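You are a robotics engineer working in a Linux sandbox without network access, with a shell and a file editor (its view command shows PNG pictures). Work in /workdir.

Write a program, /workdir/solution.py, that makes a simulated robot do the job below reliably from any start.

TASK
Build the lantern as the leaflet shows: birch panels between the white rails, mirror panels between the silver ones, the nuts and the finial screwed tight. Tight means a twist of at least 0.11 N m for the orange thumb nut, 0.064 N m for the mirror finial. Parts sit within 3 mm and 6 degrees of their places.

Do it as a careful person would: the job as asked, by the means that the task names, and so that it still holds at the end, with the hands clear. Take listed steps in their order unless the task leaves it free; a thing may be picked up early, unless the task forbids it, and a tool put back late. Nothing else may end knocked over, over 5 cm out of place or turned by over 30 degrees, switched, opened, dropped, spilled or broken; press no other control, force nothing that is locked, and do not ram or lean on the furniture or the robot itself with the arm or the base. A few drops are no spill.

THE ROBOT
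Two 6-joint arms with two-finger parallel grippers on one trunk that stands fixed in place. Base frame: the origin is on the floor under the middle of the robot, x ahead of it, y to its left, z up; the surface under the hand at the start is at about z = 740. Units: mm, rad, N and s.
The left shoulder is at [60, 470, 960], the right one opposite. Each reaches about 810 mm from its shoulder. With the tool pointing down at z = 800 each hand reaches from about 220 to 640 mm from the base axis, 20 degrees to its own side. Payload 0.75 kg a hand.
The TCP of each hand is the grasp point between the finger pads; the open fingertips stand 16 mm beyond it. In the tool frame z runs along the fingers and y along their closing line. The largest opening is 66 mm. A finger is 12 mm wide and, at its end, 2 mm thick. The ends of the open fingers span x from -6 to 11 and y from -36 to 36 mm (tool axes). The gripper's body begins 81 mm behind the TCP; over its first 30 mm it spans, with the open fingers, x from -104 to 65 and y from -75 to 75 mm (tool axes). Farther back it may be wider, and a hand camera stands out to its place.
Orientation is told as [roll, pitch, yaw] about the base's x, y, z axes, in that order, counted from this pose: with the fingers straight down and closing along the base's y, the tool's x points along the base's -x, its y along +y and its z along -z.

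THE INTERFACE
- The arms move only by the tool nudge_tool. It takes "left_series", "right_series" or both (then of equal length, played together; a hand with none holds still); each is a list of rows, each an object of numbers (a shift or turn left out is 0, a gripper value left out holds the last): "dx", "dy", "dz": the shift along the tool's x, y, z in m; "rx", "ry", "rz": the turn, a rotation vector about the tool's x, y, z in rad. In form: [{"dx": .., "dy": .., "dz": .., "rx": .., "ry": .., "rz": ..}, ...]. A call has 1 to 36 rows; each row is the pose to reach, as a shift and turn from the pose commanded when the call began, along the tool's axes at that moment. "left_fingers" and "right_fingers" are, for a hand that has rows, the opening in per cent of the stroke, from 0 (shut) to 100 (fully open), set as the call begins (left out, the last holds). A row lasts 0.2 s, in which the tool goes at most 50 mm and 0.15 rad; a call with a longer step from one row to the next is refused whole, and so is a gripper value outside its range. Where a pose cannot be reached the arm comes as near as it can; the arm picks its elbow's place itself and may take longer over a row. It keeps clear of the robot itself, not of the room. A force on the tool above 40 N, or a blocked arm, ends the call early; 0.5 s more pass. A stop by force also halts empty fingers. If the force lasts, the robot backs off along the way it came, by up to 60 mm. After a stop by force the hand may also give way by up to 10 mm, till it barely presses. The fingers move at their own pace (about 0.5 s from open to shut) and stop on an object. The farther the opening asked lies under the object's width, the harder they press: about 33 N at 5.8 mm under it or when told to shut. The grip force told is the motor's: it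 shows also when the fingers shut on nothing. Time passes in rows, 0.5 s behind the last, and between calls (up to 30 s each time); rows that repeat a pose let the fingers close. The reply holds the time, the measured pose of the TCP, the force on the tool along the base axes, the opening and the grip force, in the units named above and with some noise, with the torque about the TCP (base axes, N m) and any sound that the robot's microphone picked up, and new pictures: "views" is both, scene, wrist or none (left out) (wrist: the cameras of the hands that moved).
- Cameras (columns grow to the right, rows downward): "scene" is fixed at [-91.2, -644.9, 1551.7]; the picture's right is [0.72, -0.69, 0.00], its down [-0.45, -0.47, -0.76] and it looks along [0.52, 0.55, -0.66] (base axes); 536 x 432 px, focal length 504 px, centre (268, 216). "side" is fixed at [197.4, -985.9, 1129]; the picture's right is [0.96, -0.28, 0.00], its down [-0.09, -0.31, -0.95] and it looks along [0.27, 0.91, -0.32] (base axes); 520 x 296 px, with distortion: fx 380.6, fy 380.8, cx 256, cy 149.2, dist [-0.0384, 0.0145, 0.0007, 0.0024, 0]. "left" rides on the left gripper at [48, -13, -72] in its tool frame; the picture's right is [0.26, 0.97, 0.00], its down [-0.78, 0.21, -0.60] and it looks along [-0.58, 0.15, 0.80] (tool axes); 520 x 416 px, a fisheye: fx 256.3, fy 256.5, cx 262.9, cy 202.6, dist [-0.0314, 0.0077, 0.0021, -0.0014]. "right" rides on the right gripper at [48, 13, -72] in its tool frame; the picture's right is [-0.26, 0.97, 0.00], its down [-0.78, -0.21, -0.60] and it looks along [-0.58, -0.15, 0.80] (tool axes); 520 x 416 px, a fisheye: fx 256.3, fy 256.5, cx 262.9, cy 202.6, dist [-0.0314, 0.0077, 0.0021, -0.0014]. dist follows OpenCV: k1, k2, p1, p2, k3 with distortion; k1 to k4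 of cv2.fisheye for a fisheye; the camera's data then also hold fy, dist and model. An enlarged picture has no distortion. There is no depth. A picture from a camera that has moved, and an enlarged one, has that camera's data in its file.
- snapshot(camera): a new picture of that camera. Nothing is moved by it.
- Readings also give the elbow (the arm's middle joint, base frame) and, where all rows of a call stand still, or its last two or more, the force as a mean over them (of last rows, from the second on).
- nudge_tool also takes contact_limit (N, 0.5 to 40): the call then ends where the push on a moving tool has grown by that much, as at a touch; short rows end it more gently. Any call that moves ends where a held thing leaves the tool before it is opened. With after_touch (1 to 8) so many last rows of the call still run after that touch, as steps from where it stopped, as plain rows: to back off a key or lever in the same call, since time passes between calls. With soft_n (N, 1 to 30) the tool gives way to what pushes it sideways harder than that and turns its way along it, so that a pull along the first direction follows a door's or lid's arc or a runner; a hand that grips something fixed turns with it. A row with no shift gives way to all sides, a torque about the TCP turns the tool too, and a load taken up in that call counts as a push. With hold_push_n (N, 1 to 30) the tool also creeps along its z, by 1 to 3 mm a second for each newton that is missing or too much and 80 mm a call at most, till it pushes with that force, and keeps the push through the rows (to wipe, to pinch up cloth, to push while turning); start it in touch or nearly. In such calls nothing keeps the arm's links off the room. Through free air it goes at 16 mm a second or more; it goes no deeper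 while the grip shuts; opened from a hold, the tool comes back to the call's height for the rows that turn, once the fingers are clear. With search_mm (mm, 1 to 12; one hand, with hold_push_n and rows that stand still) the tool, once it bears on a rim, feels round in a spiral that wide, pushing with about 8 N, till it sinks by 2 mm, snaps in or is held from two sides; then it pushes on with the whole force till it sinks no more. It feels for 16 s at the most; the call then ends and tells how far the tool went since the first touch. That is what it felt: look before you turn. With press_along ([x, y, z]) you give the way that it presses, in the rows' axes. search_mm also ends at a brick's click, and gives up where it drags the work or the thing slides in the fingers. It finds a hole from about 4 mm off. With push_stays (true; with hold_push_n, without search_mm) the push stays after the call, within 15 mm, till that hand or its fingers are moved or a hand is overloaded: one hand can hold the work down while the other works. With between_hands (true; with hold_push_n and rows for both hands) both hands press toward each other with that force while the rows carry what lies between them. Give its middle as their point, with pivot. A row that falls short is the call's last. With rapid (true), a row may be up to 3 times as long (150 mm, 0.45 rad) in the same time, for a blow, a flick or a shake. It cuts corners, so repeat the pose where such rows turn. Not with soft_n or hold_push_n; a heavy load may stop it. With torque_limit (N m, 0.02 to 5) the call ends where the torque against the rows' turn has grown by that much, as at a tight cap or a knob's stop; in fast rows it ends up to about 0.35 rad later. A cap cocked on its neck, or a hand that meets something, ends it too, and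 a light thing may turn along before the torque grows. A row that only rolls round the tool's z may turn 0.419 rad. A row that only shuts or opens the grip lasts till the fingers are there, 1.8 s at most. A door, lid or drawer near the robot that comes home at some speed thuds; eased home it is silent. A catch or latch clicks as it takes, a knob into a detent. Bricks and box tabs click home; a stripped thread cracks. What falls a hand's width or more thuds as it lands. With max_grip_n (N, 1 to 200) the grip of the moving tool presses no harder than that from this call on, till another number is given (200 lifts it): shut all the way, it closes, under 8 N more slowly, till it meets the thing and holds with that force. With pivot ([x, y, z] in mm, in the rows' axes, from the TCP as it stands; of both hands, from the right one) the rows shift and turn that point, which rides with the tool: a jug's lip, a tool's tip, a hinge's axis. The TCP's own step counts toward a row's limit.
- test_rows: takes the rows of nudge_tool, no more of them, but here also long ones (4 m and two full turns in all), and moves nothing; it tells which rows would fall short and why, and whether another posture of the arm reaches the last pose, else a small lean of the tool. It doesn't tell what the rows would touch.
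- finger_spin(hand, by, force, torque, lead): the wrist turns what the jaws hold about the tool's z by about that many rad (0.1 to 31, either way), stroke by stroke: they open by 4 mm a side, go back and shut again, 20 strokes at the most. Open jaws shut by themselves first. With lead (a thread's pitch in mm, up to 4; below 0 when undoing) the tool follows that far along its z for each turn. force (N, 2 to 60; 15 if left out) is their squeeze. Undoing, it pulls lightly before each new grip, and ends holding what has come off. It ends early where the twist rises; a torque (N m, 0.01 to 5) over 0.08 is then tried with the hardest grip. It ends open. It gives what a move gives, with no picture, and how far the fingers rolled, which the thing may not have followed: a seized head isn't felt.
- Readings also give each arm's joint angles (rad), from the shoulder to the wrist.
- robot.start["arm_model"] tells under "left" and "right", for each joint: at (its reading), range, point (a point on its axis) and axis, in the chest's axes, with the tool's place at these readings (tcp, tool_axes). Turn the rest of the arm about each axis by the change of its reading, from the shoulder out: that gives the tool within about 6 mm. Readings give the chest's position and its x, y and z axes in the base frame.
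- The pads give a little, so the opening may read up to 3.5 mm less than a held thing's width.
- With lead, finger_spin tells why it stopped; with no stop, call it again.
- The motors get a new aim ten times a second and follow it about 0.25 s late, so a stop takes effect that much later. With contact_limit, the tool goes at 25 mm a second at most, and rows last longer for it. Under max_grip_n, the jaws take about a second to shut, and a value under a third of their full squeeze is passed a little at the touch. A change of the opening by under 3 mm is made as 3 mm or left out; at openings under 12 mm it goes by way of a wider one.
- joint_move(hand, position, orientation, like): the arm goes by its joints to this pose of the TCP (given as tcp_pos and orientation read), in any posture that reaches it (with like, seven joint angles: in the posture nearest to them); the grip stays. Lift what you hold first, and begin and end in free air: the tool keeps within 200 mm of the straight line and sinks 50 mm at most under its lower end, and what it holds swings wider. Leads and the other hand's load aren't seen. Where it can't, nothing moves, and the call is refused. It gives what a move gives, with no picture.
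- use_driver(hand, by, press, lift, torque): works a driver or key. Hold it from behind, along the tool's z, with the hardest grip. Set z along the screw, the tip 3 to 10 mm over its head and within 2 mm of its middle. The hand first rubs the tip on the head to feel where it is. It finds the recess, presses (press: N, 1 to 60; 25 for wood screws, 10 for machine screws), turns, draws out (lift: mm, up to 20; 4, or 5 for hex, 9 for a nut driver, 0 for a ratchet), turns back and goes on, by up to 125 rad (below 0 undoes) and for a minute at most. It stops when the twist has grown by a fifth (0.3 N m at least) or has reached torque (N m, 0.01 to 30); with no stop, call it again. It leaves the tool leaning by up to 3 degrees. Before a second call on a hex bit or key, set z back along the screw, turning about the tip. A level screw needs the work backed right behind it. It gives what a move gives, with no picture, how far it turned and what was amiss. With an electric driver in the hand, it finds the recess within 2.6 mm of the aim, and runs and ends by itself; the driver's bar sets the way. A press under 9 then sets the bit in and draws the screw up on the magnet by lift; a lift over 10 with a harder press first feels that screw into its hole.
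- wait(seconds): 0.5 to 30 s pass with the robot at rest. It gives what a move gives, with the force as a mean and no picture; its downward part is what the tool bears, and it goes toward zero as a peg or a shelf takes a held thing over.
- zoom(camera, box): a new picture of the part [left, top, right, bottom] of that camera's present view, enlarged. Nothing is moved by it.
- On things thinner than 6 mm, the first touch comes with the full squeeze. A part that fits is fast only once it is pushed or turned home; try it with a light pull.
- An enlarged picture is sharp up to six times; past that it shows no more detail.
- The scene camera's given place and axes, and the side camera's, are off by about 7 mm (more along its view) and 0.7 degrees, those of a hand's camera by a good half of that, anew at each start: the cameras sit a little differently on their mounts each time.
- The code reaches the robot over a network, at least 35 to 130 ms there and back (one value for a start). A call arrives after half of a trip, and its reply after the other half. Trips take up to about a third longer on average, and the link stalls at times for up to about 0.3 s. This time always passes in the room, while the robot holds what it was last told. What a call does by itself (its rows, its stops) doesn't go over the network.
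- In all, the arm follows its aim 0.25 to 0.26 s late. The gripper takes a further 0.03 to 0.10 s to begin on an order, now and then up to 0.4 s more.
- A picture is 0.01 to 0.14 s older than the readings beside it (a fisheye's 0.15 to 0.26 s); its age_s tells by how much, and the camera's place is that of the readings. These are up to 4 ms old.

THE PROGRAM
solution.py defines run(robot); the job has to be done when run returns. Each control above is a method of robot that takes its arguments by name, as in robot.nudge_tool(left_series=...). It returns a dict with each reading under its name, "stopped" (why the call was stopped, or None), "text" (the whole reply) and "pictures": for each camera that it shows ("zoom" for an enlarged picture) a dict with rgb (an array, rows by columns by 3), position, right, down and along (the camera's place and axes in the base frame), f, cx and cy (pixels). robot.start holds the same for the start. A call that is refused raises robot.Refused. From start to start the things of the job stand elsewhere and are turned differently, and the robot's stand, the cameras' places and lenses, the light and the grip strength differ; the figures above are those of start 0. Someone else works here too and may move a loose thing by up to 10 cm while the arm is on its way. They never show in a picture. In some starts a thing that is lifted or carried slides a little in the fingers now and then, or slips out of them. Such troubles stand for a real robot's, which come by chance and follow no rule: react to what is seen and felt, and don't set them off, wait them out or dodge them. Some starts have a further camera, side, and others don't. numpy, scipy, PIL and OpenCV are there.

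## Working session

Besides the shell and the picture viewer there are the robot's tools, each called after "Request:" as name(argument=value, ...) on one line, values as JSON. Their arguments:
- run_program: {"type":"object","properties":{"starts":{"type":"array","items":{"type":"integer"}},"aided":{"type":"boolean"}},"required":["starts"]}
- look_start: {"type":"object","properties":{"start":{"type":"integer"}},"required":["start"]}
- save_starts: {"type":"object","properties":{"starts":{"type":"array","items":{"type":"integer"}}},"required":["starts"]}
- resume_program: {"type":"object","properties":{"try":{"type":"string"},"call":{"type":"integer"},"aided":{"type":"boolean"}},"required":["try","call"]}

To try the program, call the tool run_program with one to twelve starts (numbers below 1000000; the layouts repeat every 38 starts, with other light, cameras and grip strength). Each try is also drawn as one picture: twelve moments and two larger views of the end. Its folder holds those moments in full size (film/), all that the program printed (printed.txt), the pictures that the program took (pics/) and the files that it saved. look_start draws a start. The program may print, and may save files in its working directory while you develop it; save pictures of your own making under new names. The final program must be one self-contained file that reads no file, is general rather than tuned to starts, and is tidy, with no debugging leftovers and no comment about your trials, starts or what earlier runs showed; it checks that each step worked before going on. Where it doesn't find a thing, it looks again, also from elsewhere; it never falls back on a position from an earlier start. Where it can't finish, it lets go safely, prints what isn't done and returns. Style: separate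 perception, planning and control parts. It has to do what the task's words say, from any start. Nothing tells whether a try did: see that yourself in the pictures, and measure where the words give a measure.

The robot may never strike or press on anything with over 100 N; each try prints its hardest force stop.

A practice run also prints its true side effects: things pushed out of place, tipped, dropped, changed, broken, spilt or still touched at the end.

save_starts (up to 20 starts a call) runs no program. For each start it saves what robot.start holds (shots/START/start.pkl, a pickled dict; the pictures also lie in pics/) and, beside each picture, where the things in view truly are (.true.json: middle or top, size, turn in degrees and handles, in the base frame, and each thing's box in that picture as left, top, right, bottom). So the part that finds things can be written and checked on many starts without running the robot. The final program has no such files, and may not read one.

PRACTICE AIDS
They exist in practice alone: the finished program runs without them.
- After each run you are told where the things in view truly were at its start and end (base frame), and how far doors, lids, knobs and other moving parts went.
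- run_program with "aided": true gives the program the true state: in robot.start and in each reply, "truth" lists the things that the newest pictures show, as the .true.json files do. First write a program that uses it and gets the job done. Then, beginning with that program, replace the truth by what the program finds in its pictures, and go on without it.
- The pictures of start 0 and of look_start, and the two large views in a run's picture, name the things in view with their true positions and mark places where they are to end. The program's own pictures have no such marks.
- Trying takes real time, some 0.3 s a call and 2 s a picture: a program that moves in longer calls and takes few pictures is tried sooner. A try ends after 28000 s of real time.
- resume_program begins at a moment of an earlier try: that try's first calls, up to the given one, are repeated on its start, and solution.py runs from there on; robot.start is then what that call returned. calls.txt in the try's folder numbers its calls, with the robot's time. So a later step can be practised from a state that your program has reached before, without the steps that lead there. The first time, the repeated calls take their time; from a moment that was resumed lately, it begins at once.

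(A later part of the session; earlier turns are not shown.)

Request:
run_program(starts=[128,122,129,132,115,119,383,769])

```text
start 128: the program ran to its end; ended at 2033 s after 1135 calls; force stops 0; side effects: none; picture: runs/020_start128/film.png
truly, at the start (base frame, mm): battery candle middle [430.0, -266.0, 787.0], turned 43.0 degrees; silver post middle [365.0, 85.0, 797.0], turned -90.0 degrees; birch panel middle [520.0, 95.0, 797.0], turned -90.0 degrees; silver post middle [365.0, 165.0, 797.0], turned -90.0 degrees; mirror panel middle [605.0, 135.0, 797.0], turned -90.0 degrees; silver post middle [365.0, 245.0, 797.0], turned -90.0 degrees; birch panel middle [520.0, 185.0, 797.0], turned -90.0 degrees; silver post middle [425.0, 125.0, 797.0], turned -90.0 degrees; mirror panel middle [605.0, 225.0, 797.0], turned -90.0 degrees; silver post middle [425.0, 205.0, 797.0], turned -90.0 degrees; birch panel middle [520.0, 275.0, 797.0], turned -90.0 degrees; silver post middle [425.0, 285.0, 797.0], turned -90.0 degrees; mirror panel middle [605.0, 315.0, 797.0], turned -90.0 degrees; top frame middle [512.0, -446.0, 754.0], turned -90.0 degrees; lantern roof middle [583.0, -235.0, 774.0], turned -20.0 degrees; orange thumb nut middle [365.0, -305.0, 760.0], turned -90.0 degrees
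truly, at the end (base frame, mm): battery candle middle [490.0, -64.0, 803.0], turned 59.0 degrees; silver post middle [548.0, -34.0, 813.0], turned -125.0 degrees; birch panel middle [459.0, -111.0, 813.0], turned -32.0 degrees; silver post middle [488.0, -130.0, 813.0], turned -41.0 degrees; mirror panel middle [434.0, -60.0, 813.0], turned -92.0 degrees; silver post middle [433.0, -95.0, 813.0], turned 105.0 degrees; birch panel middle [464.0, -14.0, 813.0], turned 28.0 degrees; silver post middle [545.0, -99.0, 813.0], turned -84.0 degrees; mirror panel middle [518.0, -114.0, 813.0], turned -152.0 degrees; silver post middle [436.0, -29.0, 813.0], turned -133.0 degrees; birch panel middle [547.0, -65.0, 813.0], turned 87.0 degrees; silver post middle [493.0, 1.0, 813.0], turned 92.0 degrees; mirror panel middle [519.0, -16.0, 813.0], turned -32.0 degrees; top frame middle [492.0, -64.0, 865.0], turned 27.0 degrees; lantern roof middle [490.0, -64.0, 887.0], turned -34.0 degrees; orange thumb nut middle [493.0, 1.0, 880.0], turned 171.0 degrees
The lantern is built.

start 122: the program ran to its end; ended at 1441 s after 841 calls; force stops 0; side effects: none; picture: runs/020_start122/film.png
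truly, at the start (base frame, mm): battery candle middle [286.0, -102.0, 787.0], turned -97.0 degrees; silver post middle [315.0, 85.0, 797.0], turned -90.0 degrees; birch panel middle [470.0, 95.0, 797.0], turned -90.0 degrees; silver post middle [315.0, 165.0, 797.0], turned -90.0 degrees; mirror panel middle [555.0, 135.0, 797.0], turned -90.0 degrees; silver post middle [315.0, 245.0, 797.0], turned -90.0 degrees; birch panel middle [470.0, 185.0, 797.0], turned -90.0 degrees; silver post middle [375.0, 125.0, 797.0], turned -90.0 degrees; mirror panel middle [555.0, 225.0, 797.0], turned -90.0 degrees; silver post middle [375.0, 205.0, 797.0], turned -90.0 degrees; birch panel middle [470.0, 275.0, 797.0], turned -90.0 degrees; silver post middle [375.0, 285.0, 797.0], turned -90.0 degrees; mirror panel middle [555.0, 315.0, 797.0], turned -90.0 degrees; top frame middle [456.0, -484.0, 754.0], turned 180.0 degrees; lantern roof middle [444.0, -241.0, 774.0], turned 59.0 degrees; orange thumb nut middle [315.0, -305.0, 760.0], turned -90.0 degrees
truly, at the end (base frame, mm): battery candle middle [439.0, -66.0, 803.0], turned -158.0 degrees; silver post middle [496.0, -35.0, 813.0], turned -113.0 degrees; birch panel middle [411.0, -17.0, 813.0], turned -151.0 degrees; silver post middle [438.0, -131.0, 813.0], turned -63.0 degrees; mirror panel middle [467.0, -17.0, 813.0], turned -31.0 degrees; silver post middle [382.0, -97.0, 813.0], turned 66.0 degrees; birch panel middle [411.0, -115.0, 813.0], turned -31.0 degrees; silver post middle [494.0, -100.0, 813.0], turned -85.0 degrees; mirror panel middle [467.0, -115.0, 813.0], turned -151.0 degrees; silver post middle [441.0, 0.0, 813.0], turned -144.0 degrees; birch panel middle [495.0, -69.0, 813.0],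 turned -91.0 degrees; silver post middle [384.0, -31.0, 813.0], turned -69.0 degrees; mirror panel middle [383.0, -66.0, 813.0], turned -91.0 degrees; top frame middle [438.0, -65.0, 865.0], turned 148.0 degrees; lantern roof middle [439.0, -65.0, 887.0], turned 86.0 degrees; orange thumb nut middle [495.0, -100.0, 880.0], turned 101.0 degrees
The lantern is built.

start 129: the program ran to its end; ended at 400 s after 200 calls; force stops 0; side effects: hl candle on the floor; picture: runs/020_start129/film.png
truly, at the start (base frame, mm): battery candle middle [429.0, -100.0, 787.0], turned 8.0 degrees; silver post middle [365.0, 185.0, 797.0], turned -90.0 degrees; birch panel middle [520.0, 195.0, 797.0], turned -90.0 degrees; silver post middle [365.0, 265.0, 797.0], turned -90.0 degrees; mirror panel middle [605.0, 235.0, 797.0], turned -90.0 degrees; silver post middle [365.0, 345.0, 797.0], turned -90.0 degrees; birch panel middle [520.0, 285.0, 797.0], turned -90.0 degrees; silver post middle [425.0, 225.0, 797.0], turned -90.0 degrees; mirror panel middle [605.0, 325.0, 797.0], turned -90.0 degrees; silver post middle [425.0, 305.0, 797.0], turned -90.0 degrees; birch panel middle [520.0, 375.0, 797.0], turned -90.0 degrees; silver post middle [425.0, 385.0, 797.0], turned -90.0 degrees; mirror panel middle [605.0, 415.0, 797.0], turned -90.0 degrees; top frame middle [573.0, -351.0, 754.0], turned 28.0 degrees; lantern roof middle [550.0, -130.0, 774.0], turned -90.0 degrees; orange thumb nut middle [382.0, -216.0, 760.0], turned -146.0 degrees
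truly, at the end (base frame, mm): battery candle middle [354.0, -19.0, 37.0], turned 55.0 degrees; silver post middle [365.0, 185.0, 797.0], turned -90.0 degrees; birch panel middle [520.0, 195.0, 797.0], turned -90.0 degrees; silver post middle [365.0, 265.0, 797.0], turned -90.0 degrees; mirror panel middle [605.0, 235.0, 797.0], turned -90.0 degrees; silver post middle [365.0, 345.0, 797.0], turned -90.0 degrees; birch panel middle [520.0, 285.0, 797.0], turned -90.0 degrees; silver post middle [425.0, 225.0, 797.0], turned -90.0 degrees; mirror panel middle [605.0, 325.0, 797.0], turned -90.0 degrees; silver post middle [425.0, 305.0, 797.0], turned -90.0 degrees; birch panel middle [520.0, 375.0, 797.0], turned -90.0 degrees; silver post middle [425.0, 385.0, 797.0], turned -90.0 degrees; mirror panel middle [605.0, 415.0, 797.0], turned -90.0 degrees; top frame middle [573.0, -351.0, 754.0], turned 28.0 degrees; lantern roof middle [550.0, -130.0, 774.0], turned -90.0 degrees; orange thumb nut middle [382.0, -216.0, 760.0], turned -146.0 degrees
Not finished: no candle is to be found. Not in place: 1 x candle, 6 x post, 3 x birch panel, 3 x mirror panel, 1 x frame, 3 x nut, 1 x roof, 1 x finial.

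start 132: the program ran to its end; ended at 1700 s after 1175 calls; force stops 1, the hardest at 40 N; side effects: none; picture: runs/020_start132/film.png
truly, at the start (base frame, mm): battery candle middle [386.0, -187.0, 787.0], turned -61.0 degrees; silver post middle [415.0, 135.0, 797.0], turned -90.0 degrees; birch panel middle [570.0, 145.0, 797.0], turned -90.0 degrees; silver post middle [415.0, 215.0, 797.0], turned -90.0 degrees; mirror panel middle [655.0, 185.0, 797.0], turned -90.0 degrees; silver post middle [415.0, 295.0, 797.0], turned -90.0 degrees; birch panel middle [570.0, 235.0, 797.0], turned -90.0 degrees; silver post middle [475.0, 175.0, 797.0], turned -90.0 degrees; mirror panel middle [655.0, 275.0, 797.0], turned -90.0 degrees; silver post middle [475.0, 255.0, 797.0], turned -90.0 degrees; birch panel middle [570.0, 325.0, 797.0], turned -90.0 degrees; silver post middle [475.0, 335.0, 797.0], turned -90.0 degrees; mirror panel middle [655.0, 365.0, 797.0], turned -90.0 degrees; top frame middle [605.0, -336.0, 754.0], turned -90.0 degrees; lantern roof middle [589.0, -166.0, 774.0], turned -179.0 degrees; orange thumb nut middle [415.0, -255.0, 760.0], turned -90.0 degrees
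truly, at the end (base frame, mm): battery candle middle [540.0, -15.0, 803.0], turned 109.0 degrees; silver post middle [596.0, -49.0, 813.0], turned -38.0 degrees; birch panel middle [515.0, 35.0, 813.0], turned 29.0 degrees; silver post middle [483.0, -46.0, 813.0], turned 37.0 degrees; mirror panel middle [484.0, -13.0, 813.0], turned -92.0 degrees; silver post middle [598.0, 16.0, 813.0], turned 96.0 degrees; birch panel middle [511.0, -63.0, 813.0], turned -32.0 degrees; silver post middle [543.0, 50.0, 813.0], turned -151.0 degrees; mirror panel middle [567.0, -65.0, 813.0], turned -151.0 degrees; silver post middle [538.0, -80.0, 813.0], turned -173.0 degrees; birch panel middle [597.0, -15.0, 813.0], turned -92.0 degrees; silver post middle [485.0, 19.0, 813.0], turned -150.0 degrees; mirror panel middle [569.0, 33.0, 813.0], turned -32.0 degrees; top frame middle [541.0, -14.0, 865.0], turned 28.0 degrees; lantern roof middle [589.0, -166.0, 774.0], turned -179.0 degrees; orange thumb nut middle [415.0, -255.0, 760.0], turned -90.0 degrees
obot, name)(**arguments)
  File "solution.py", line 2774, in f
    if Dev.troubles > Dev.most_troubles or Dev.t > Dev.most_time or time.time() - Dev.t0 > Dev.most_wall or os.path.exists('/workdir/tmp/abort'): raise Abort()
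                                                                                                                                                  ^^^^^^^^^^^^^
<run_path>.Abort

start 115: the program ran to its end; ended at 1740 s after 1016 calls; force stops 0; side effects: none; picture: runs/020_start115/film.png
truly, at the start (base frame, mm): battery candle middle [574.0, -39.0, 787.0], turned -161.0 degrees; silver post middle [315.0, 85.0, 797.0], turned -90.0 degrees; birch panel middle [470.0, 95.0, 797.0], turned -90.0 degrees; silver post middle [315.0, 165.0, 797.0], turned -90.0 degrees; mirror panel middle [555.0, 135.0, 797.0], turned -90.0 degrees; silver post middle [315.0, 245.0, 797.0], turned -90.0 degrees; birch panel middle [470.0, 185.0, 797.0], turned -90.0 degrees; silver post middle [375.0, 125.0, 797.0], turned -90.0 degrees; mirror panel middle [555.0, 225.0, 797.0], turned -90.0 degrees; silver post middle [375.0, 205.0, 797.0], turned -90.0 degrees; birch panel middle [470.0, 275.0, 797.0], turned -90.0 degrees; silver post middle [375.0, 285.0, 797.0], turned -90.0 degrees; mirror panel middle [555.0, 315.0, 797.0], turned -90.0 degrees; top frame middle [498.0, -470.0, 754.0], turned 15.0 degrees; lantern roof middle [478.0, -236.0, 774.0], turned -170.0 degrees; orange thumb nut middle [315.0, -305.0, 760.0], turned -90.0 degrees
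truly, at the end (base frame, mm): battery candle middle [441.0, -65.0, 803.0], turned -63.0 degrees; silver post middle [499.0, -34.0, 813.0], turned -108.0 degrees; birch panel middle [497.0, -67.0, 813.0], turned -92.0 degrees; silver post middle [443.0, 1.0, 813.0], turned 79.0 degrees; mirror panel middle [384.0, -63.0, 813.0], turned -92.0 degrees; silver post middle [383.0, -95.0, 813.0], turned 11.0 degrees; birch panel middle [414.0, -15.0, 813.0], turned 28.0 degrees; silver post middle [496.0, -99.0, 813.0], turned -98.0 degrees; mirror panel middle [469.0, -16.0, 813.0], turned -32.0 degrees; silver post middle [438.0, -130.0, 813.0], turned 84.0 degrees; birch panel middle [412.0, -113.0, 813.0], turned 148.0 degrees; silver post middle [385.0, -30.0, 813.0], turned -81.0 degrees; mirror panel middle [468.0, -114.0, 813.0], turned -152.0 degrees; top frame middle [441.0, -64.0, 865.0], turned 27.0 degrees; lantern roof middle [440.0, -64.0, 887.0], turned -154.0 degrees; orange thumb nut middle [496.0, -99.0, 880.0], turned 11.0 degrees
solution.py:1202: RuntimeWarning: invalid value encountered in arccos
  note('cand', kind.name, merit, score, result.match, result.worst, result.count, apply(result.pose, kind.middle).round(), np.arccos(result.pose[2, 2]) / DEG, borne(kind, result.pose, known)) if merit > .7 else None
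The lantern is built.

start 119: the program ran to its end; ended at 1855 s after 1042 calls; force stops 0; side effects: none; picture: runs/020_start119/film.png
truly, at the start (base frame, mm): battery candle middle [411.0, -150.0, 787.0], turned 163.0 degrees; silver post middle [415.0, 185.0, 797.0], turned -90.0 degrees; birch panel middle [570.0, 195.0, 797.0], turned -90.0 degrees; silver post middle [415.0, 265.0, 797.0], turned -90.0 degrees; mirror panel middle [655.0, 235.0, 797.0], turned -90.0 degrees; silver post middle [415.0, 345.0, 797.0], turned -90.0 degrees; birch panel middle [570.0, 285.0, 797.0], turned -90.0 degrees; silver post middle [475.0, 225.0, 797.0], turned -90.0 degrees; mirror panel middle [655.0, 325.0, 797.0], turned -90.0 degrees; silver post middle [475.0, 305.0, 797.0], turned -90.0 degrees; birch panel middle [570.0, 375.0, 797.0], turned -90.0 degrees; silver post middle [475.0, 385.0, 797.0], turned -90.0 degrees; mirror panel middle [655.0, 415.0, 797.0], turned -90.0 degrees; top frame middle [585.0, -382.0, 754.0], turned -60.0 degrees; lantern roof middle [616.0, -198.0, 774.0], turned 4.0 degrees; orange thumb nut middle [415.0, -205.0, 760.0], turned -90.0 degrees
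truly, at the end (base frame, mm): battery candle middle [539.0, 35.0, 803.0], turned -166.0 degrees; silver post middle [595.0, 2.0, 813.0], turned -68.0 degrees; birch panel middle [512.0, 84.0, 813.0], turned 29.0 degrees; silver post middle [483.0, 4.0, 813.0], turned 98.0 degrees; mirror panel middle [484.0, 35.0, 813.0], turned -91.0 degrees; silver post middle [539.0, -29.0, 813.0], turned 135.0 degrees; birch panel middle [510.0, -12.0, 813.0], turned -31.0 degrees; silver post middle [541.0, 101.0, 813.0], turned -99.0 degrees; mirror panel middle [566.0, -14.0, 813.0], turned -151.0 degrees; silver post middle [484.0, 69.0, 813.0], turned -160.0 degrees; birch panel middle [596.0, 33.0, 813.0], turned -91.0 degrees; silver post middle [597.0, 68.0, 813.0], turned 90.0 degrees; mirror panel middle [568.0, 84.0, 813.0], turned -31.0 degrees; top frame middle [541.0, 37.0, 865.0], turned 29.0 degrees; lantern roof middle [540.0, 36.0, 887.0], turned -32.0 degrees; orange thumb nut middle [596.0, 2.0, 880.0], turned 6.0 degrees
The lantern is built.

start 383: the program ran to its end; ended at 1596 s after 928 calls; force stops 0; side effects: none; picture: runs/020_start383/film.png
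truly, at the start (base frame, mm): battery candle middle [290.0, 61.0, 787.0], turned 87.0 degrees; silver post middle [315.0, 285.0, 797.0], turned -90.0 degrees; birch panel middle [470.0, 295.0, 797.0], turned -90.0 degrees; silver post middle [315.0, 365.0, 797.0], turned -90.0 degrees; mirror panel middle [555.0, 335.0, 797.0], turned -90.0 degrees; silver post middle [315.0, 445.0, 797.0], turned -90.0 degrees; birch panel middle [470.0, 385.0, 797.0], turned -90.0 degrees; silver post middle [375.0, 325.0, 797.0], turned -90.0 degrees; mirror panel middle [555.0, 425.0, 797.0], turned -90.0 degrees; silver post middle [375.0, 405.0, 797.0], turned -90.0 degrees; birch panel middle [470.0, 475.0, 797.0], turned -90.0 degrees; silver post middle [375.0, 485.0, 797.0], turned -90.0 degrees; mirror panel middle [555.0, 515.0, 797.0], turned -90.0 degrees; top frame middle [447.0, -302.0, 754.0], turned 131.0 degrees; lantern roof middle [453.0, -14.0, 774.0], turned -7.0 degrees; orange thumb nut middle [315.0, -105.0, 760.0], turned -90.0 degrees
truly, at the end (base frame, mm): battery candle middle [440.0, 136.0, 803.0], turned 93.0 degrees; silver post middle [440.0, 201.0, 813.0], turned -129.0 degrees; birch panel middle [496.0, 137.0, 813.0], turned -90.0 degrees; silver post middle [384.0, 169.0, 813.0], turned -161.0 degrees; mirror panel middle [468.0, 185.0, 813.0], turned -30.0 degrees; silver post middle [383.0, 103.0, 813.0], turned 157.0 degrees; birch panel middle [413.0, 185.0, 813.0], turned 30.0 degrees; silver post middle [496.0, 168.0, 813.0], turned -141.0 degrees; mirror panel middle [384.0, 138.0, 813.0], turned 90.0 degrees; silver post middle [496.0, 103.0, 813.0], turned 174.0 degrees; birch panel middle [412.0, 87.0, 813.0], turned 150.0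 degrees; silver post middle [440.0, 71.0, 813.0], turned 170.0 degrees; mirror panel middle [468.0, 87.0, 813.0], turned -150.0 degrees; top frame middle [439.0, 136.0, 865.0], turned 150.0 degrees; lantern roof middle [502.0, 27.0, 770.0], turned 34.0 degrees; orange thumb nut middle [496.0, 103.0, 880.0], turned 56.0 degrees
solution.py:1202: RuntimeWarning: invalid value encountered in arccos
  note('cand', kind.name, merit, score, result.match, result.worst, result.count, apply(result.pose, kind.middle).round(), np.arccos(result.pose[2, 2]) / DEG, borne(kind, result.pose, known)) if merit > .7 else None
The lantern is built.

start 769: the program ran to its end; ended at 1960 s after 1032 calls; force stops 0; side effects: none; picture: runs/020_start769/film.png
truly, at the start (base frame, mm): battery candle middle [336.0, -138.0, 787.0], turned -45.0 degrees; silver post middle [265.0, 185.0, 797.0], turned -90.0 degrees; birch panel middle [420.0, 195.0, 797.0], turned -90.0 degrees; silver post middle [265.0, 265.0, 797.0], turned -90.0 degrees; mirror panel middle [505.0, 235.0, 797.0], turned -90.0 degrees; silver post middle [265.0, 345.0, 797.0], turned -90.0 degrees; birch panel middle [420.0, 285.0, 797.0], turned -90.0 degrees; silver post middle [325.0, 225.0, 797.0], turned -90.0 degrees; mirror panel middle [505.0, 325.0, 797.0], turned -90.0 degrees; silver post middle [325.0, 305.0, 797.0], turned -90.0 degrees; birch panel middle [420.0, 375.0, 797.0], turned -90.0 degrees; silver post middle [325.0, 385.0, 797.0], turned -90.0 degrees; mirror panel middle [505.0, 415.0, 797.0], turned -90.0 degrees; top frame middle [455.0, -286.0, 754.0], turned -90.0 degrees; lantern roof middle [450.0, -130.0, 774.0], turned -90.0 degrees; orange thumb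 nut middle [283.0, -208.0, 760.0], turned -66.0 degrees
truly, at the end (base frame, mm): battery candle middle [390.0, 35.0, 803.0], turned -143.0 degrees; silver post middle [445.0, 1.0, 813.0], turned -129.0 degrees; birch panel middle [446.0, 34.0, 813.0], turned -92.0 degrees; silver post middle [388.0, -30.0, 813.0], turned 100.0 degrees; mirror panel middle [334.0, 37.0, 813.0], turned 88.0 degrees; silver post middle [333.0, 5.0, 813.0], turned -174.0 degrees; birch panel middle [362.0, 84.0, 813.0], turned 28.0 degrees; silver post middle [447.0, 66.0, 813.0], turned -97.0 degrees; mirror panel middle [419.0, 84.0, 813.0], turned -32.0 degrees; silver post middle [392.0, 100.0, 813.0], turned -145.0 degrees; birch panel middle [427.0, 411.0, 762.0], turned -118.0 degrees; silver post middle [335.0, 70.0, 813.0], turned 152.0 degrees; mirror panel middle [415.0, -15.0, 813.0], turned 28.0 degrees; top frame middle [390.0, 35.0, 865.0], turned -92.0 degrees; lantern roof middle [390.0, 36.0, 887.0], turned -31.0 degrees; orange thumb nut middle [393.0, 100.0, 880.0], turned 169.0 degrees
solution.py:1202: RuntimeWarning: invalid value encountered in arccos
  note('cand', kind.name, merit, score, result.match, result.worst, result.count, apply(result.pose, kind.middle).round(), np.arccos(result.pose[2, 2]) / DEG, borne(kind, result.pose, known)) if merit > .7 else None
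The lantern is built.
```

```bash
cd /workdir; for s in 128 122 129 132 115 119 383 769; do echo "== $s"; grep -E "TROUBLE|DROPPED|HOPELESS|END" runs/020_start$s/log.txt | cut -c1-160; done
```

```text
== 128
  65  118.3 TROUBLE the candle isn't where it was
 587  909.4 TROUBLE the mirror panel doesn't go into its place
 782 1149.7 TROUBLE the frame doesn't go down to its seat
1135 2032.6 END cpu 227.25 wall 10019.56 rss 267
== 122
 841 1441.1 END cpu 98.39 wall 5979.98 rss 277
== 129
  97  160.8 TROUBLE the candle slipped out of the fingers
 200  400.0 END cpu 198.95 wall 1410.63 rss 592
== 132
 410  592.7 TROUBLE the birch panel doesn't go into its place
 415  601.6 TROUBLE no free way for the left arm
 505  692.9 TROUBLE the birch panel doesn't go into its place
 510  702.6 TROUBLE no free way for the left arm
 606  800.1 TROUBLE the birch panel doesn't go into its place
 941 1262.1 TROUBLE the left arm was stopped: stopped in row 6 (left hand): the force on the tool passed its limit at 40 N (the readings are from after the stop
1154 1662.7 TROUBLE the right arm was stopped: stopped in row 11 (right hand): the held thing left the tool; the commanded pose is now the measured one
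1161 1668.7 TROUBLE the nut has come off its thread
1175 1700.1 TROUBLE no free way for the left arm
1175 1700.1 END cpu 162.38 wall 7071.86 rss 350
== 115
 651  979.1 TROUBLE the frame slipped out of the fingers
 706 1053.5 TROUBLE the nut has moved
 712 1061.8 TROUBLE the nut isn't where it was
1016 1739.6 END cpu 221.99 wall 6924.88 rss 335
== 119
 587  813.7 TROUBLE a pose is out of reach
1042 1855.4 END cpu 87.16 wall 9968.94 rss 269
== 383
 473  654.3 DROPPED frame [-332.91 -223.83  157.4 ] 5 24
 475  656.1 TROUBLE the frame slipped out of the fingers
 499  704.5 DROPPED frame [-36.02 -54.22 156.13] 17 22
 501  706.3 TROUBLE the frame slipped out of the fingers
 556  787.8 TROUBLE the fingers missed the nut
 727 1170.7 DROPPED nut [-326.88  -57.86  143.37] 8 35
 729 1172.6 TROUBLE the nut slipped out of the fingers
 753 1216.7 DROPPED nut [-248.18   33.54  145.58] 8 19
 755 1218.7 TROUBLE the nut slipped out of the fingers
 770 1248.2 TROUBLE the nut isn't where it was
 786 1281.2 TROUBLE the nut isn't where it was
 802 1314.8 TROUBLE the nut isn't where it was
 818 1348.4 TROUBLE the nut isn't where it was
 818 1348.4 HOPELESS the nut isn't where it was
 827 1361.5 DROPPED roof [-62.91 -64.66 170.32] 6 10
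 829 1363.5 TROUBLE the roof slipped out of the fingers
 926 1562.0 HOPELESS no roof is to be found
 928 1595.8 END cpu 356.85 wall 5326.92 rss 499
== 769
 352  499.9 DROPPED birch panel [279.05 105.48 160.92] 5 15
 354  501.9 TROUBLE the birch panel slipped out of the fingers
 374  536.8 TROUBLE no way to bring the birch panel to its place
 378  570.2 TROUBLE no way to bring the birch panel to its place
 382  603.5 TROUBLE no way to bring the birch panel to its place
 386  636.8 TROUBLE no way to bring the birch panel to its place
 390  670.0 TROUBLE no way to bring the birch panel to its place
 390  670.0 HOPELESS no way to bring the birch panel to its place
 401  715.4 DROPPED mirror panel [175.11  -1.3  154.52] 6 13
 403  717.4 TROUBLE the mirror panel slipped out of the fingers
 584 1041.4 DROPPED frame [-101.27 -131.33  153.34] 12 20
 586 1044.8 TROUBLE the frame slipped out of the fingers
 647 1176.3 DROPPED frame [ -95.9  -137.31  121.59] 2 12
 649 1178.3 TROUBLE the frame slipped out of the fingers
 709 1267.4 DROPPED nut [-180.61  -66.4   154.26] 7 14
 711 1270.3 TROUBLE the nut slipped out of the fingers
 725 1301.0 TROUBLE the nut isn't where it was
 739 1334.8 TROUBLE the nut isn't where it was
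 753 1369.4 TROUBLE the nut isn't where it was
 767 1401.2 TROUBLE the nut isn't where it was
 781 1434.7 TROUBLE the nut isn't where it was
 781 1434.7 HOPELESS the nut isn't where it was
 783 1436.9 TROUBLE the nut isn't where it was
 797 1471.1 TROUBLE the nut isn't where it was
 904 1738.7 TROUBLE the nut isn't where it was
 918 1762.5 TROUBLE the nut isn't where it was
 932 1791.8 TROUBLE the nut isn't where it was
 946 1821.1 TROUBLE the nut isn't where it was
 960 1846.9 TROUBLE the nut isn't where it was
 974 1878.2 TROUBLE the nut isn't where it was
 974 1878.2 HOPELESS the nut isn't where it was
 976 1881.4 TROUBLE the roof has moved
 990 1900.9 DROPPED roof [-104.58 -138.17  106.74] 2 11
 992 1902.9 TROUBLE the roof slipped out of the fingers
1032 1959.9 END cpu 709.76 wall 7100.67 rss 528
```

```bash
cd /workdir; grep -vE " (aim|travel|found|cand|anchor|watch|stroke|back) " runs/020_start129/log.txt | cut -c1-220 | head -80
```

```text
   0    0.0 CHECKPOINT None cpu 1.11 wall 0.29
  63   97.1 missing {}
  63   97.1 CHECKPOINT candle cpu 20.32 wall 301.54
  63   97.1 PLAN candle right 3.13 10.00 False [-143.32   67.03    0.  ] 0.00
  65  115.3 seen candle 0.96 0.95 84 [ 0.65 -0.   -0.29 -0.08 -0.06  6.99]
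  71  123.0 gripped 42.50 [-0.84  0.36  0.5  -0.29  0.37 -0.43] 21.70
  77  133.0 held candle 0.81 131 [-0.49 -0.36  1.34] [-1.11 -0.7   0.  ] [0.4  0.39 0.45]
  78  135.4 lower 15.68 [ 0.04  0.77 15.89] [ 0.06 -0.04  0.27] [1.4, 0.9, 2.0]
  79  137.0 lower -3.00 [1.03 1.15 0.41] [ 0.18 -0.13  0.32] [-0.5, 0.1, 12.8]
  86  142.3 placed candle 0.77 168 [ 0.74  0.92  0.16 -0.13 -0.03  0.02] [0.4  0.41 0.45]
  86  142.3 CHECKPOINT candle cpu 22.47 wall 449.49
  86  142.3 PLAN candle left 0.92 20.00 True [ 0.   0.  15.8] 0.00
  89  149.6 seen candle 0.93 0.90 82 [ 0.61 -0.12  2.67 -0.28 -0.41 -6.79]
  95  156.9 gripped 42.60 [ 1.1  -0.72  0.92 -0.06  1.13  0.15] 22.20
  97  160.8 TEXT nudge_tool stopped in row 5 (left hand): the held thing left the tool; the commanded pose is now the measured one heard: thud, thud | stopped in row 5 (left hand): the held thing left the tool; the comma
  97  160.8 TROUBLE the candle slipped out of the fingers
  98  161.6 TEXT nudge_tool None heard: thud
 111  176.5 missing {'candle': 1}
 119  191.4 missing {'candle': 1}
 119  191.4 CHECKPOINT candle cpu 47.38 wall 631.80
 145  239.9 missing {'candle': 1}
 172  303.9 missing {'candle': 1}
 198  366.7 missing {'candle': 1}
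 200  400.0 END cpu 198.95 wall 1410.63 rss 592
```

View /workdir/runs/020_start129/film.png

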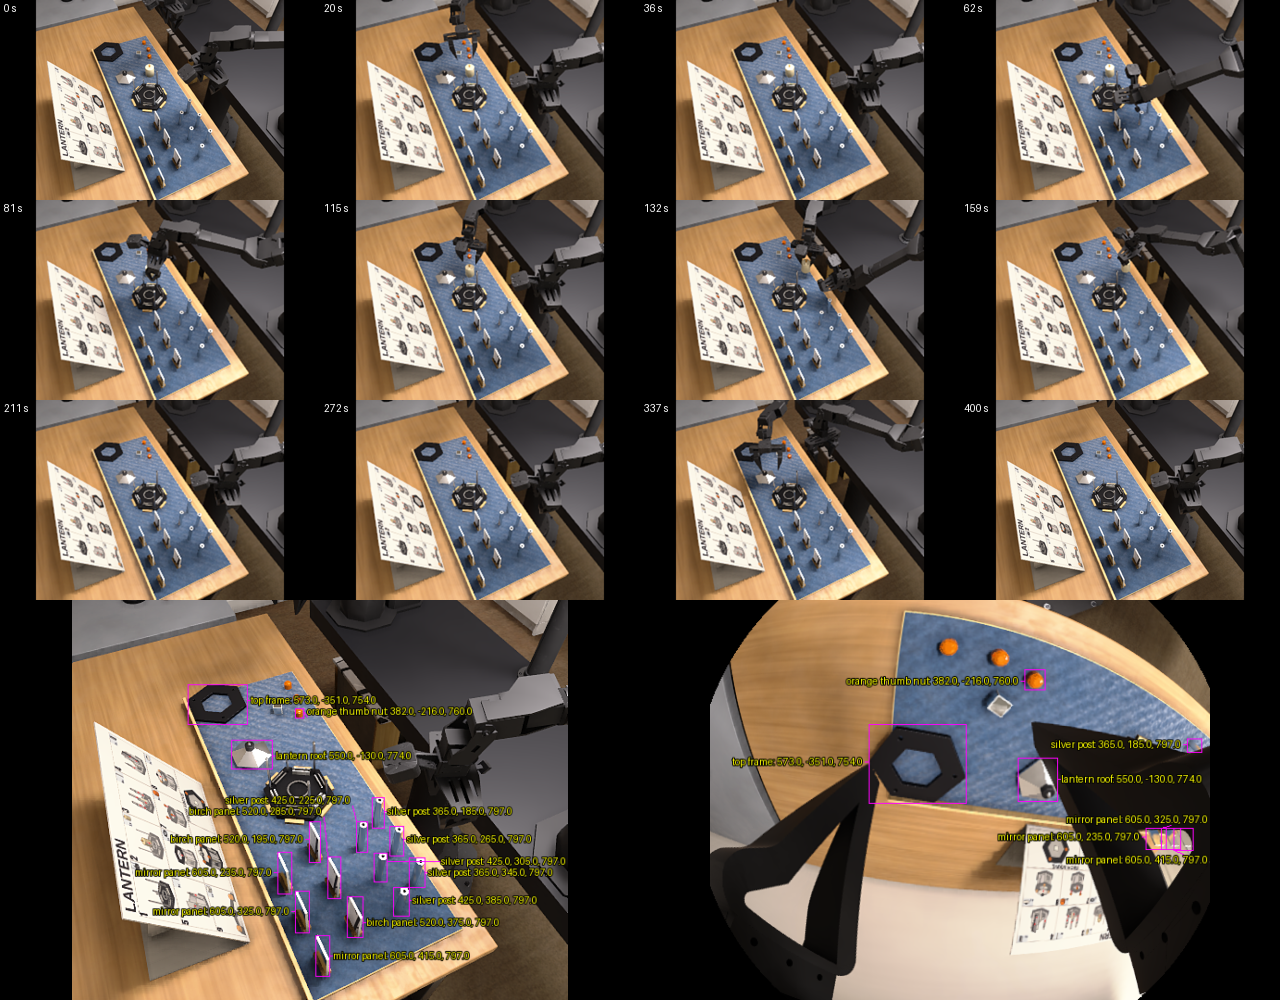

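```bash
cd /workdir; cat src/d_kit.py
```

```text
# ======================================================================
# Models: the kit
#
# A part's axes have their origin in the middle of its underside. The base's
# are the world's: side k faces k * 60 degrees, and rod k stands 30 degrees
# further on. The even rods are the long, threaded ones.
# ======================================================================

SCALE = 1.008
PLATE_RADIUS, PLATE_TOP = 83. * SCALE, 14.
RAILS = np.array([(49.59, 53.37), (58.52, 62.32)]) * SCALE
SLOT = RAILS.mean()
RAIL_HALF, RAIL_TOP = 20.97 * SCALE, 14 + 11.5 * SCALE
RING, RING_TOP = np.array([21.98, 25.9]) * SCALE, 14 + 8.73 * SCALE
ROD_CIRCLE, ROD_RADIUS = 64.61 * SCALE, 3.
ROD_TOPS = (14 + 111.2 * SCALE, 14 + 50.46 * SCALE) * 3
RODS = corners(6, ROD_CIRCLE, 0., 30 * DEG)


class Model:
    """A thing's shape: convex bodies, lasting edges, and upright cylinders whose outlines show."""

    def __init__(self, hulls, edges, cylinders=()):
        self.solids = Solids.of(hulls) if hulls else None
        self.skin = np.vstack([surface(h) for h in hulls]) if hulls else None
        self.lasting, self.cylinders = np.vstack(edges), cylinders

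    def edges(self, eye):
        return np.vstack([self.lasting] + [flanks(eye, **cylinder) for cylinder in self.cylinders])


class Assembly:
    """Things at their poses, as one model."""

    def __init__(self, things):
        self.things, self.solids = things, Solids.join([thing.solids for thing in things])

    def edges(self, eye):
        return np.vstack([moved(thing.kind.edges(apply(inverse(thing.pose), eye)), thing.pose) for thing in self.things])


def rail_hulls(side):
    return [apply(turn_z(side * 60 * DEG), box(rail, (-RAIL_HALF, RAIL_HALF), (PLATE_TOP, RAIL_TOP)))
            for rail in RAILS]


def rod_outline(rod, low=PLATE_TOP + 12, high=None):
    return dict(radius=ROD_RADIUS, low=low, high=high or ROD_TOPS[rod] - 2, centre=RODS[rod, :2], step=6.)


def base_model(rods):
    hulls = [prism(6, PLATE_RADIUS, 0, PLATE_TOP, 30 * DEG), prism(12, RING[1], PLATE_TOP, RING_TOP)]
    edges = [circle(-RING[0], RING_TOP, 1, 36), circle(RING[1], RING_TOP, 1, 36),
             polygon(corners(6, PLATE_RADIUS, PLATE_TOP, 30 * DEG), step=6.)]
    for side in range(6):
        hulls += rail_hulls(side)
        for near, far in RAILS:
            top = np.array([(near, -RAIL_HALF), (far, -RAIL_HALF), (far, RAIL_HALF), (near, RAIL_HALF)])
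            edges.append(moved(polygon(np.c_[top, [RAIL_TOP] * 4], 1, 5.), turn_z(side * 60 * DEG)))
        if rods:
            hulls.append(prism(6, ROD_RADIUS, PLATE_TOP, ROD_TOPS[side]) + RODS[side])
    return Model(hulls, edges, [rod_outline(rod) for rod in range(6) if rods])


BASE, BARE_BASE = base_model(rods=True), base_model(rods=False)

Grasp = namedtuple("Grasp", "tool width cost")
# A thread: its pitch, the degrees from where it catches to its seat, the twist that it needs, the grip for that.
Thread = namedtuple("Thread", "pitch turn twist grip")


class Kind(Model):
    """A kind of part: its shape, the turns about its axis that leave it alike, and how to hold it.

    Its first edges, and the others at their height, are its outline as it stands. A part that may
    topple has the `length` of its body. Unless it is alike at both ends, it has a `top_mark`:
    points where it looks lighter in red than at the same points of the other end.
    """

    def __init__(self, name, shape, folds, grasps, length=None, top_mark=None, thread=None):
        super().__init__(*shape)
        self.name, self.folds, self.length, self.top_mark, self.thread = name, folds, length, top_mark, thread
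        self.grasps = sorted(grasps, key=lambda grasp: grasp.cost)
        self.height, self.radius = self.skin[:, 2].max(), np.hypot(*self.skin[:, :2].T).max()
        self.turns = [turn_z(2 * np.pi * k / (folds or 24)) for k in range(folds or 24)]
        self.middle, self.span = np.array([0, 0, self.height / 2]), np.hypot(self.radius, self.height / 2)
        self.outline = self.lasting[self.lasting[:, 2] == self.lasting[0, 2]]
        self.lying_turns = [np.eye(4), turn_z(np.pi)] if length else self.turns
        if length:
            self.end_for_end = shift(z=length) @ turn_y(np.pi)
            if top_mark is None:
                self.lying_turns += [self.end_for_end @ turn for turn in self.lying_turns]

    def resting(self, turn):
        """The pose in which the part, turned some way, has its middle over the origin and touches z = 0."""
        return shift(*-apply(turn, self.middle)[:2], -apply(turn, self.solids.points)[:, 2].min()) @ turn


def grasps_at(point, width, azimuths=(0,), tilts=range(0, 71, 10), floor=1.5, cost=0.):
    """Grasps with the pads at a point, or as much higher as keeps the fingertips over a floor."""
    for azimuth, tilt, roll in itertools.product(azimuths, tilts, (0, 180)):
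        tool = shift(*point) @ lean(azimuth * DEG, tilt * DEG, roll * DEG) @ shift(*-PAD)
        lift = max(0., floor - apply(tool, FINGER.points)[:, 2].min())
        yield Grasp(shift(z=lift) @ tool, width, cost + min(5., abs(tilt - 15) / 30 + (tilt / 55) ** 4) + roll / 150)


def lying_grasps(z, width, depth, tilts=(85, 100, 115), cost=0.):
    """Grasps for a part that lies on its side, with the fingertips `depth` beyond its axis."""
    for grasp in grasps_at((0, 0, z), width, tilts=tilts, floor=-np.inf, cost=cost):
        yield grasp._replace(tool=shift(x=depth - apply(grasp.tool, FINGER.points)[:, 0].max()) @ grasp.tool)


def rectangle(x, y, z):
    return np.array([(-x, -y, z), (x, -y, z), (x, y, z), (-x, y, z)], float)


def uprights(points, low, high, step):
    return [line((x, y, low), (x, y, high), (x, y, 0), 0, step) for x, y, _ in points]


def candle_kind():
    radius, top = 22., 52.4
    shape = ([prism(24, radius, 0, top), prism(6, 5.5, top, 74)], [circle(radius, top, 0, 36), circle(radius, 0, 0, 36)],
             [dict(radius=radius, low=2, high=top - 2)])
    grasps = [*grasps_at((0, 0, 36), 2 * radius), *grasps_at((0, 0, 45), 2 * radius, cost=0.5),
              *lying_grasps(26, 2 * radius, 12.)]
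    return Kind("candle", shape, 0, grasps, top, box((0,), (-1, 0, 1), (61, 64, 67)))


def post_kind():
    radius, top = 8., 94.5
    shape = ([prism(16, radius, 0, top)], [circle(radius, top, 1), circle(-3.2, top, 1, 16), circle(radius, 0)],
             [dict(radius=radius, low=2, high=top - 2)])
    grasps = [*grasps_at((0, 0, 70), 2 * radius), *grasps_at((0, 0, 82), 2 * radius, cost=0.8),
              *lying_grasps(45, 2 * radius, 6.5), *lying_grasps(20, 2 * radius, 6.5, cost=0.5)]
    return Kind("post", shape, 0, grasps, top)


def panel_kind(name, top_mark=None):
    """A panel is held by its faces, the nearer its corner the less gladly; lying flat, by its edges."""
    thick, half, top = 2.45, 22.9, 93.
    edges = [polygon(rectangle(thick, half, top), 1), polygon(rectangle(thick, half, 0))]
    edges += uprights(rectangle(thick, half, 0), 0, top, 4.)
    spots = ((0, 75, 0., range(0, 41, 10)), (0, 82, 0.6, range(0, 51, 10)), (12, 82, 1.2, range(0, 51, 10)),
             (0, 89, 2., range(40, 66, 5)), (12, 89, 2.5, range(40, 66, 5)),
             (0, 92, 4., (60, 65, 70)), (-6, 92, 4., (60, 65, 70)), (-11, 93, 4.5, (55, 60, 65)),
             (-15, 94, 5.5, (55, 60, 65)))
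    grasps = [grasp for way in (1, -1) for along, z, cost, tilts in spots
              for grasp in grasps_at((0, way * along, z), 2 * thick, (90 * way,), tilts, cost=cost)]
    for z, cost in ((62, 0.), (76, 0.7), (46, 0.7), (25, 1.2)):
        grasps += lying_grasps(z, 2 * half, thick + 1.5, (55, 65, 75, 90, 110), cost)
    shape = [box((-thick, thick), (-half, half), (0, top))], edges
    return Kind(name, shape, 2, grasps, top, top_mark)


def frame_kind():
    top = 8.2
    outer, inner = corners(6, 83.2, 0, 30 * DEG), corners(6, 43.9, 0, 30 * DEG)
    hulls = [np.vstack([ring[[k - 1, k]] + [0, 0, z] for ring in (outer, inner) for z in (0, top)]) for k in range(6)]
    edges = [polygon(ring + [0, 0, z], step=5., hole=ring is inner) for ring in (outer, inner) for z in (top, 0)]
    edges += [moved(circle(-3.8, top, 0, 12), shift(*rod)) for rod in RODS[::2]]
    grasps = [grasp for side in (0, 60) for grasp in
              grasps_at(apply(turn_z(side * DEG), (55, 0, 0)), 34., (side + 90, side - 90), range(0, 51, 10), 1.2)]
    return Kind("frame", (hulls, edges), 3, grasps)


def roof_kind():
    eaves, ridge = corners(6, 52.1, 8.5, 30 * DEG), corners(6, 13.9, 28.6, 30 * DEG)
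    knob, knob_top = 11.8, 39.8
    hulls = [np.vstack([eaves, eaves - [0, 0, 3], ridge]), prism(6, 43., 0, 5.5, 30 * DEG),
             prism(16, knob, 28.6, knob_top), prism(6, 3., knob_top, 48.5)]
    edges = [polygon(eaves, step=5.), circle(knob, knob_top)]
    edges += [line(low, high, np.cross((0, 0, 1), low), 0, 5.) for low, high in zip(eaves, ridge)]
    return Kind("roof", (hulls, edges, [dict(radius=knob, low=30, high=39)]), 6,
                grasps_at((0, 0, 0), 2 * knob, (0, 15, 30, 45), floor=30.))


def nut_kind():
    radius, top = 10.75, 14.5
    shape = ([np.vstack([prism(24, radius, 0, top), corners(12, 4.5, 20.5)])],
             [circle(radius, top, 0, 36), circle(radius, 0, 0, 36)], [dict(radius=radius, low=1, high=top - 1, step=2.)])
    grasps = grasps_at((0, 0, 0), 21., tilts=(0, 10, 20, 30, 35, 40, 45, 50, 60, 70), floor=2.)
    grasps = [*grasps, *lying_grasps(7, 21., 8.)]
    return Kind("nut", shape, 0, grasps, top, box((0,), (-2, 0, 2), (18, 19)), Thread(1., 2130, 0.11, FULL_GRIP))


def finial_kind():
    half, top = 12.2, 23.
    edges = [polygon(rectangle(half, half, top), step=2.), polygon(rectangle(12, 12, 0), step=6.)]
    edges += uprights(rectangle(12, 12, 0), 0, top, 3.)
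    return Kind("finial", ([box((-half, half), (-half, half), (0, top))], edges), 4, grasps_at((0, 0, 9), 24., floor=3.),
                thread=Thread(0.8, 2130, 0.064, 8.))


CANDLE, POST, FRAME, ROOF, NUT, FINIAL = (make() for make in
                                          (candle_kind, post_kind, frame_kind, roof_kind, nut_kind, finial_kind))
BIRCH, MIRROR = panel_kind("birch panel", box((-1, 1), range(-20, 21, 5), (91,))), panel_kind("mirror panel")
PANELS = (BIRCH, MIRROR)
HOLDER_TOP = 10.5
HOLDER = Model([box((-10, 10), (-23, 23), (0, HOLDER_TOP))], [polygon(rectangle(10, 23, HOLDER_TOP))])
PEG = Model([prism(8, 4.5, 0, 21)], [circle(4.5, 21)])
# What keeps a part upright on the mat, and stays there.
STANDS = {POST: PEG, BIRCH: HOLDER, MIRROR: HOLDER}
KIT = {CANDLE: 1, POST: 6, BIRCH: 3, MIRROR: 3, FRAME: 1, NUT: 3, ROOF: 1, FINIAL: 1}

FLOOR = 15.8
POST_TOP = FLOOR + 94.8
FRAME_TOP = POST_TOP + 8.5
ROOF_FOOT = FRAME_TOP - 5.5
KNOB_TOP, STUD_TOP = ROOF_FOOT + 39.8, ROOF_FOOT + 48.5

# A place for a part: its pose there, the turns that do as well, and the way out as steps aside (along
# the part's x) and up. If something takes the part in, `mouth` is the height of the part's underside
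# where the two first meet. `skews` are the angles by which a hand may stand askew there, and `slacks`
# the poses, each with a cost, from which the part slides home by itself. `on` is the kind of part that
# carries the place, if that isn't the base, and `cost` what it costs to leave a part there for a while.
Place = namedtuple("Place", "kind pose turns way mouth skews slacks on cost",
                   defaults=[None, (0.,), [(np.eye(4), 0.)], None, 2.])
SLOT_SLACKS = [(shift(z=rise) @ turn_z(yaw * DEG) @ turn_y(-inward * DEG), rise / 3 + inward + abs(yaw) / 2)
               for rise, inward, yaw in ((0, 0, 0), (3, 0, 0), (6, 0, 0), (5, 1.5, 1), (5, 1.5, -1),
                                         (6, 3, 2), (6, 3, -2), (7, 4, 3), (7, 4, -3))]
SLOT_WAY = [(0, RAIL_TOP - FLOOR + 10), (15, RAIL_TOP - FLOOR + 10), (15, POST_TOP - FLOOR + 16)]


def seat(kind, pose, mouth, over=24., on=None):
    return Place(kind, pose, kind.turns, [(0, mouth - pose[2, 3] + over)], mouth, on=on)


def slot(kind, side):
    """A panel comes down beside the two posts and then goes in between them."""
    pose = turn_z(side * 60 * DEG) @ shift(SLOT, 0, FLOOR)
    return Place(kind, pose, kind.turns, SLOT_WAY, RAIL_TOP, slacks=SLOT_SLACKS)


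def leaflet(white_sides):
    """The leaflet's steps in their order, each a list of places."""
    return [[seat(CANDLE, shift(z=FLOOR), RING_TOP, over=55.)],
            [seat(POST, shift(*RODS[rod, :2], FLOOR), ROD_TOPS[rod]) for rod in range(6)],
            [slot(BIRCH, side) for side in range(6) if side in white_sides],
            [slot(MIRROR, side) for side in range(6) if side not in white_sides],
            [seat(FRAME, shift(z=POST_TOP), ROD_TOPS[0])],
            [seat(NUT, shift(*RODS[rod, :2], FRAME_TOP), ROD_TOPS[rod]) for rod in (0, 2, 4)],
            [seat(ROOF, shift(z=ROOF_FOOT), FRAME_TOP, over=32., on=FRAME)],
            [seat(FINIAL, shift(z=KNOB_TOP), STUD_TOP, on=ROOF)]]
```

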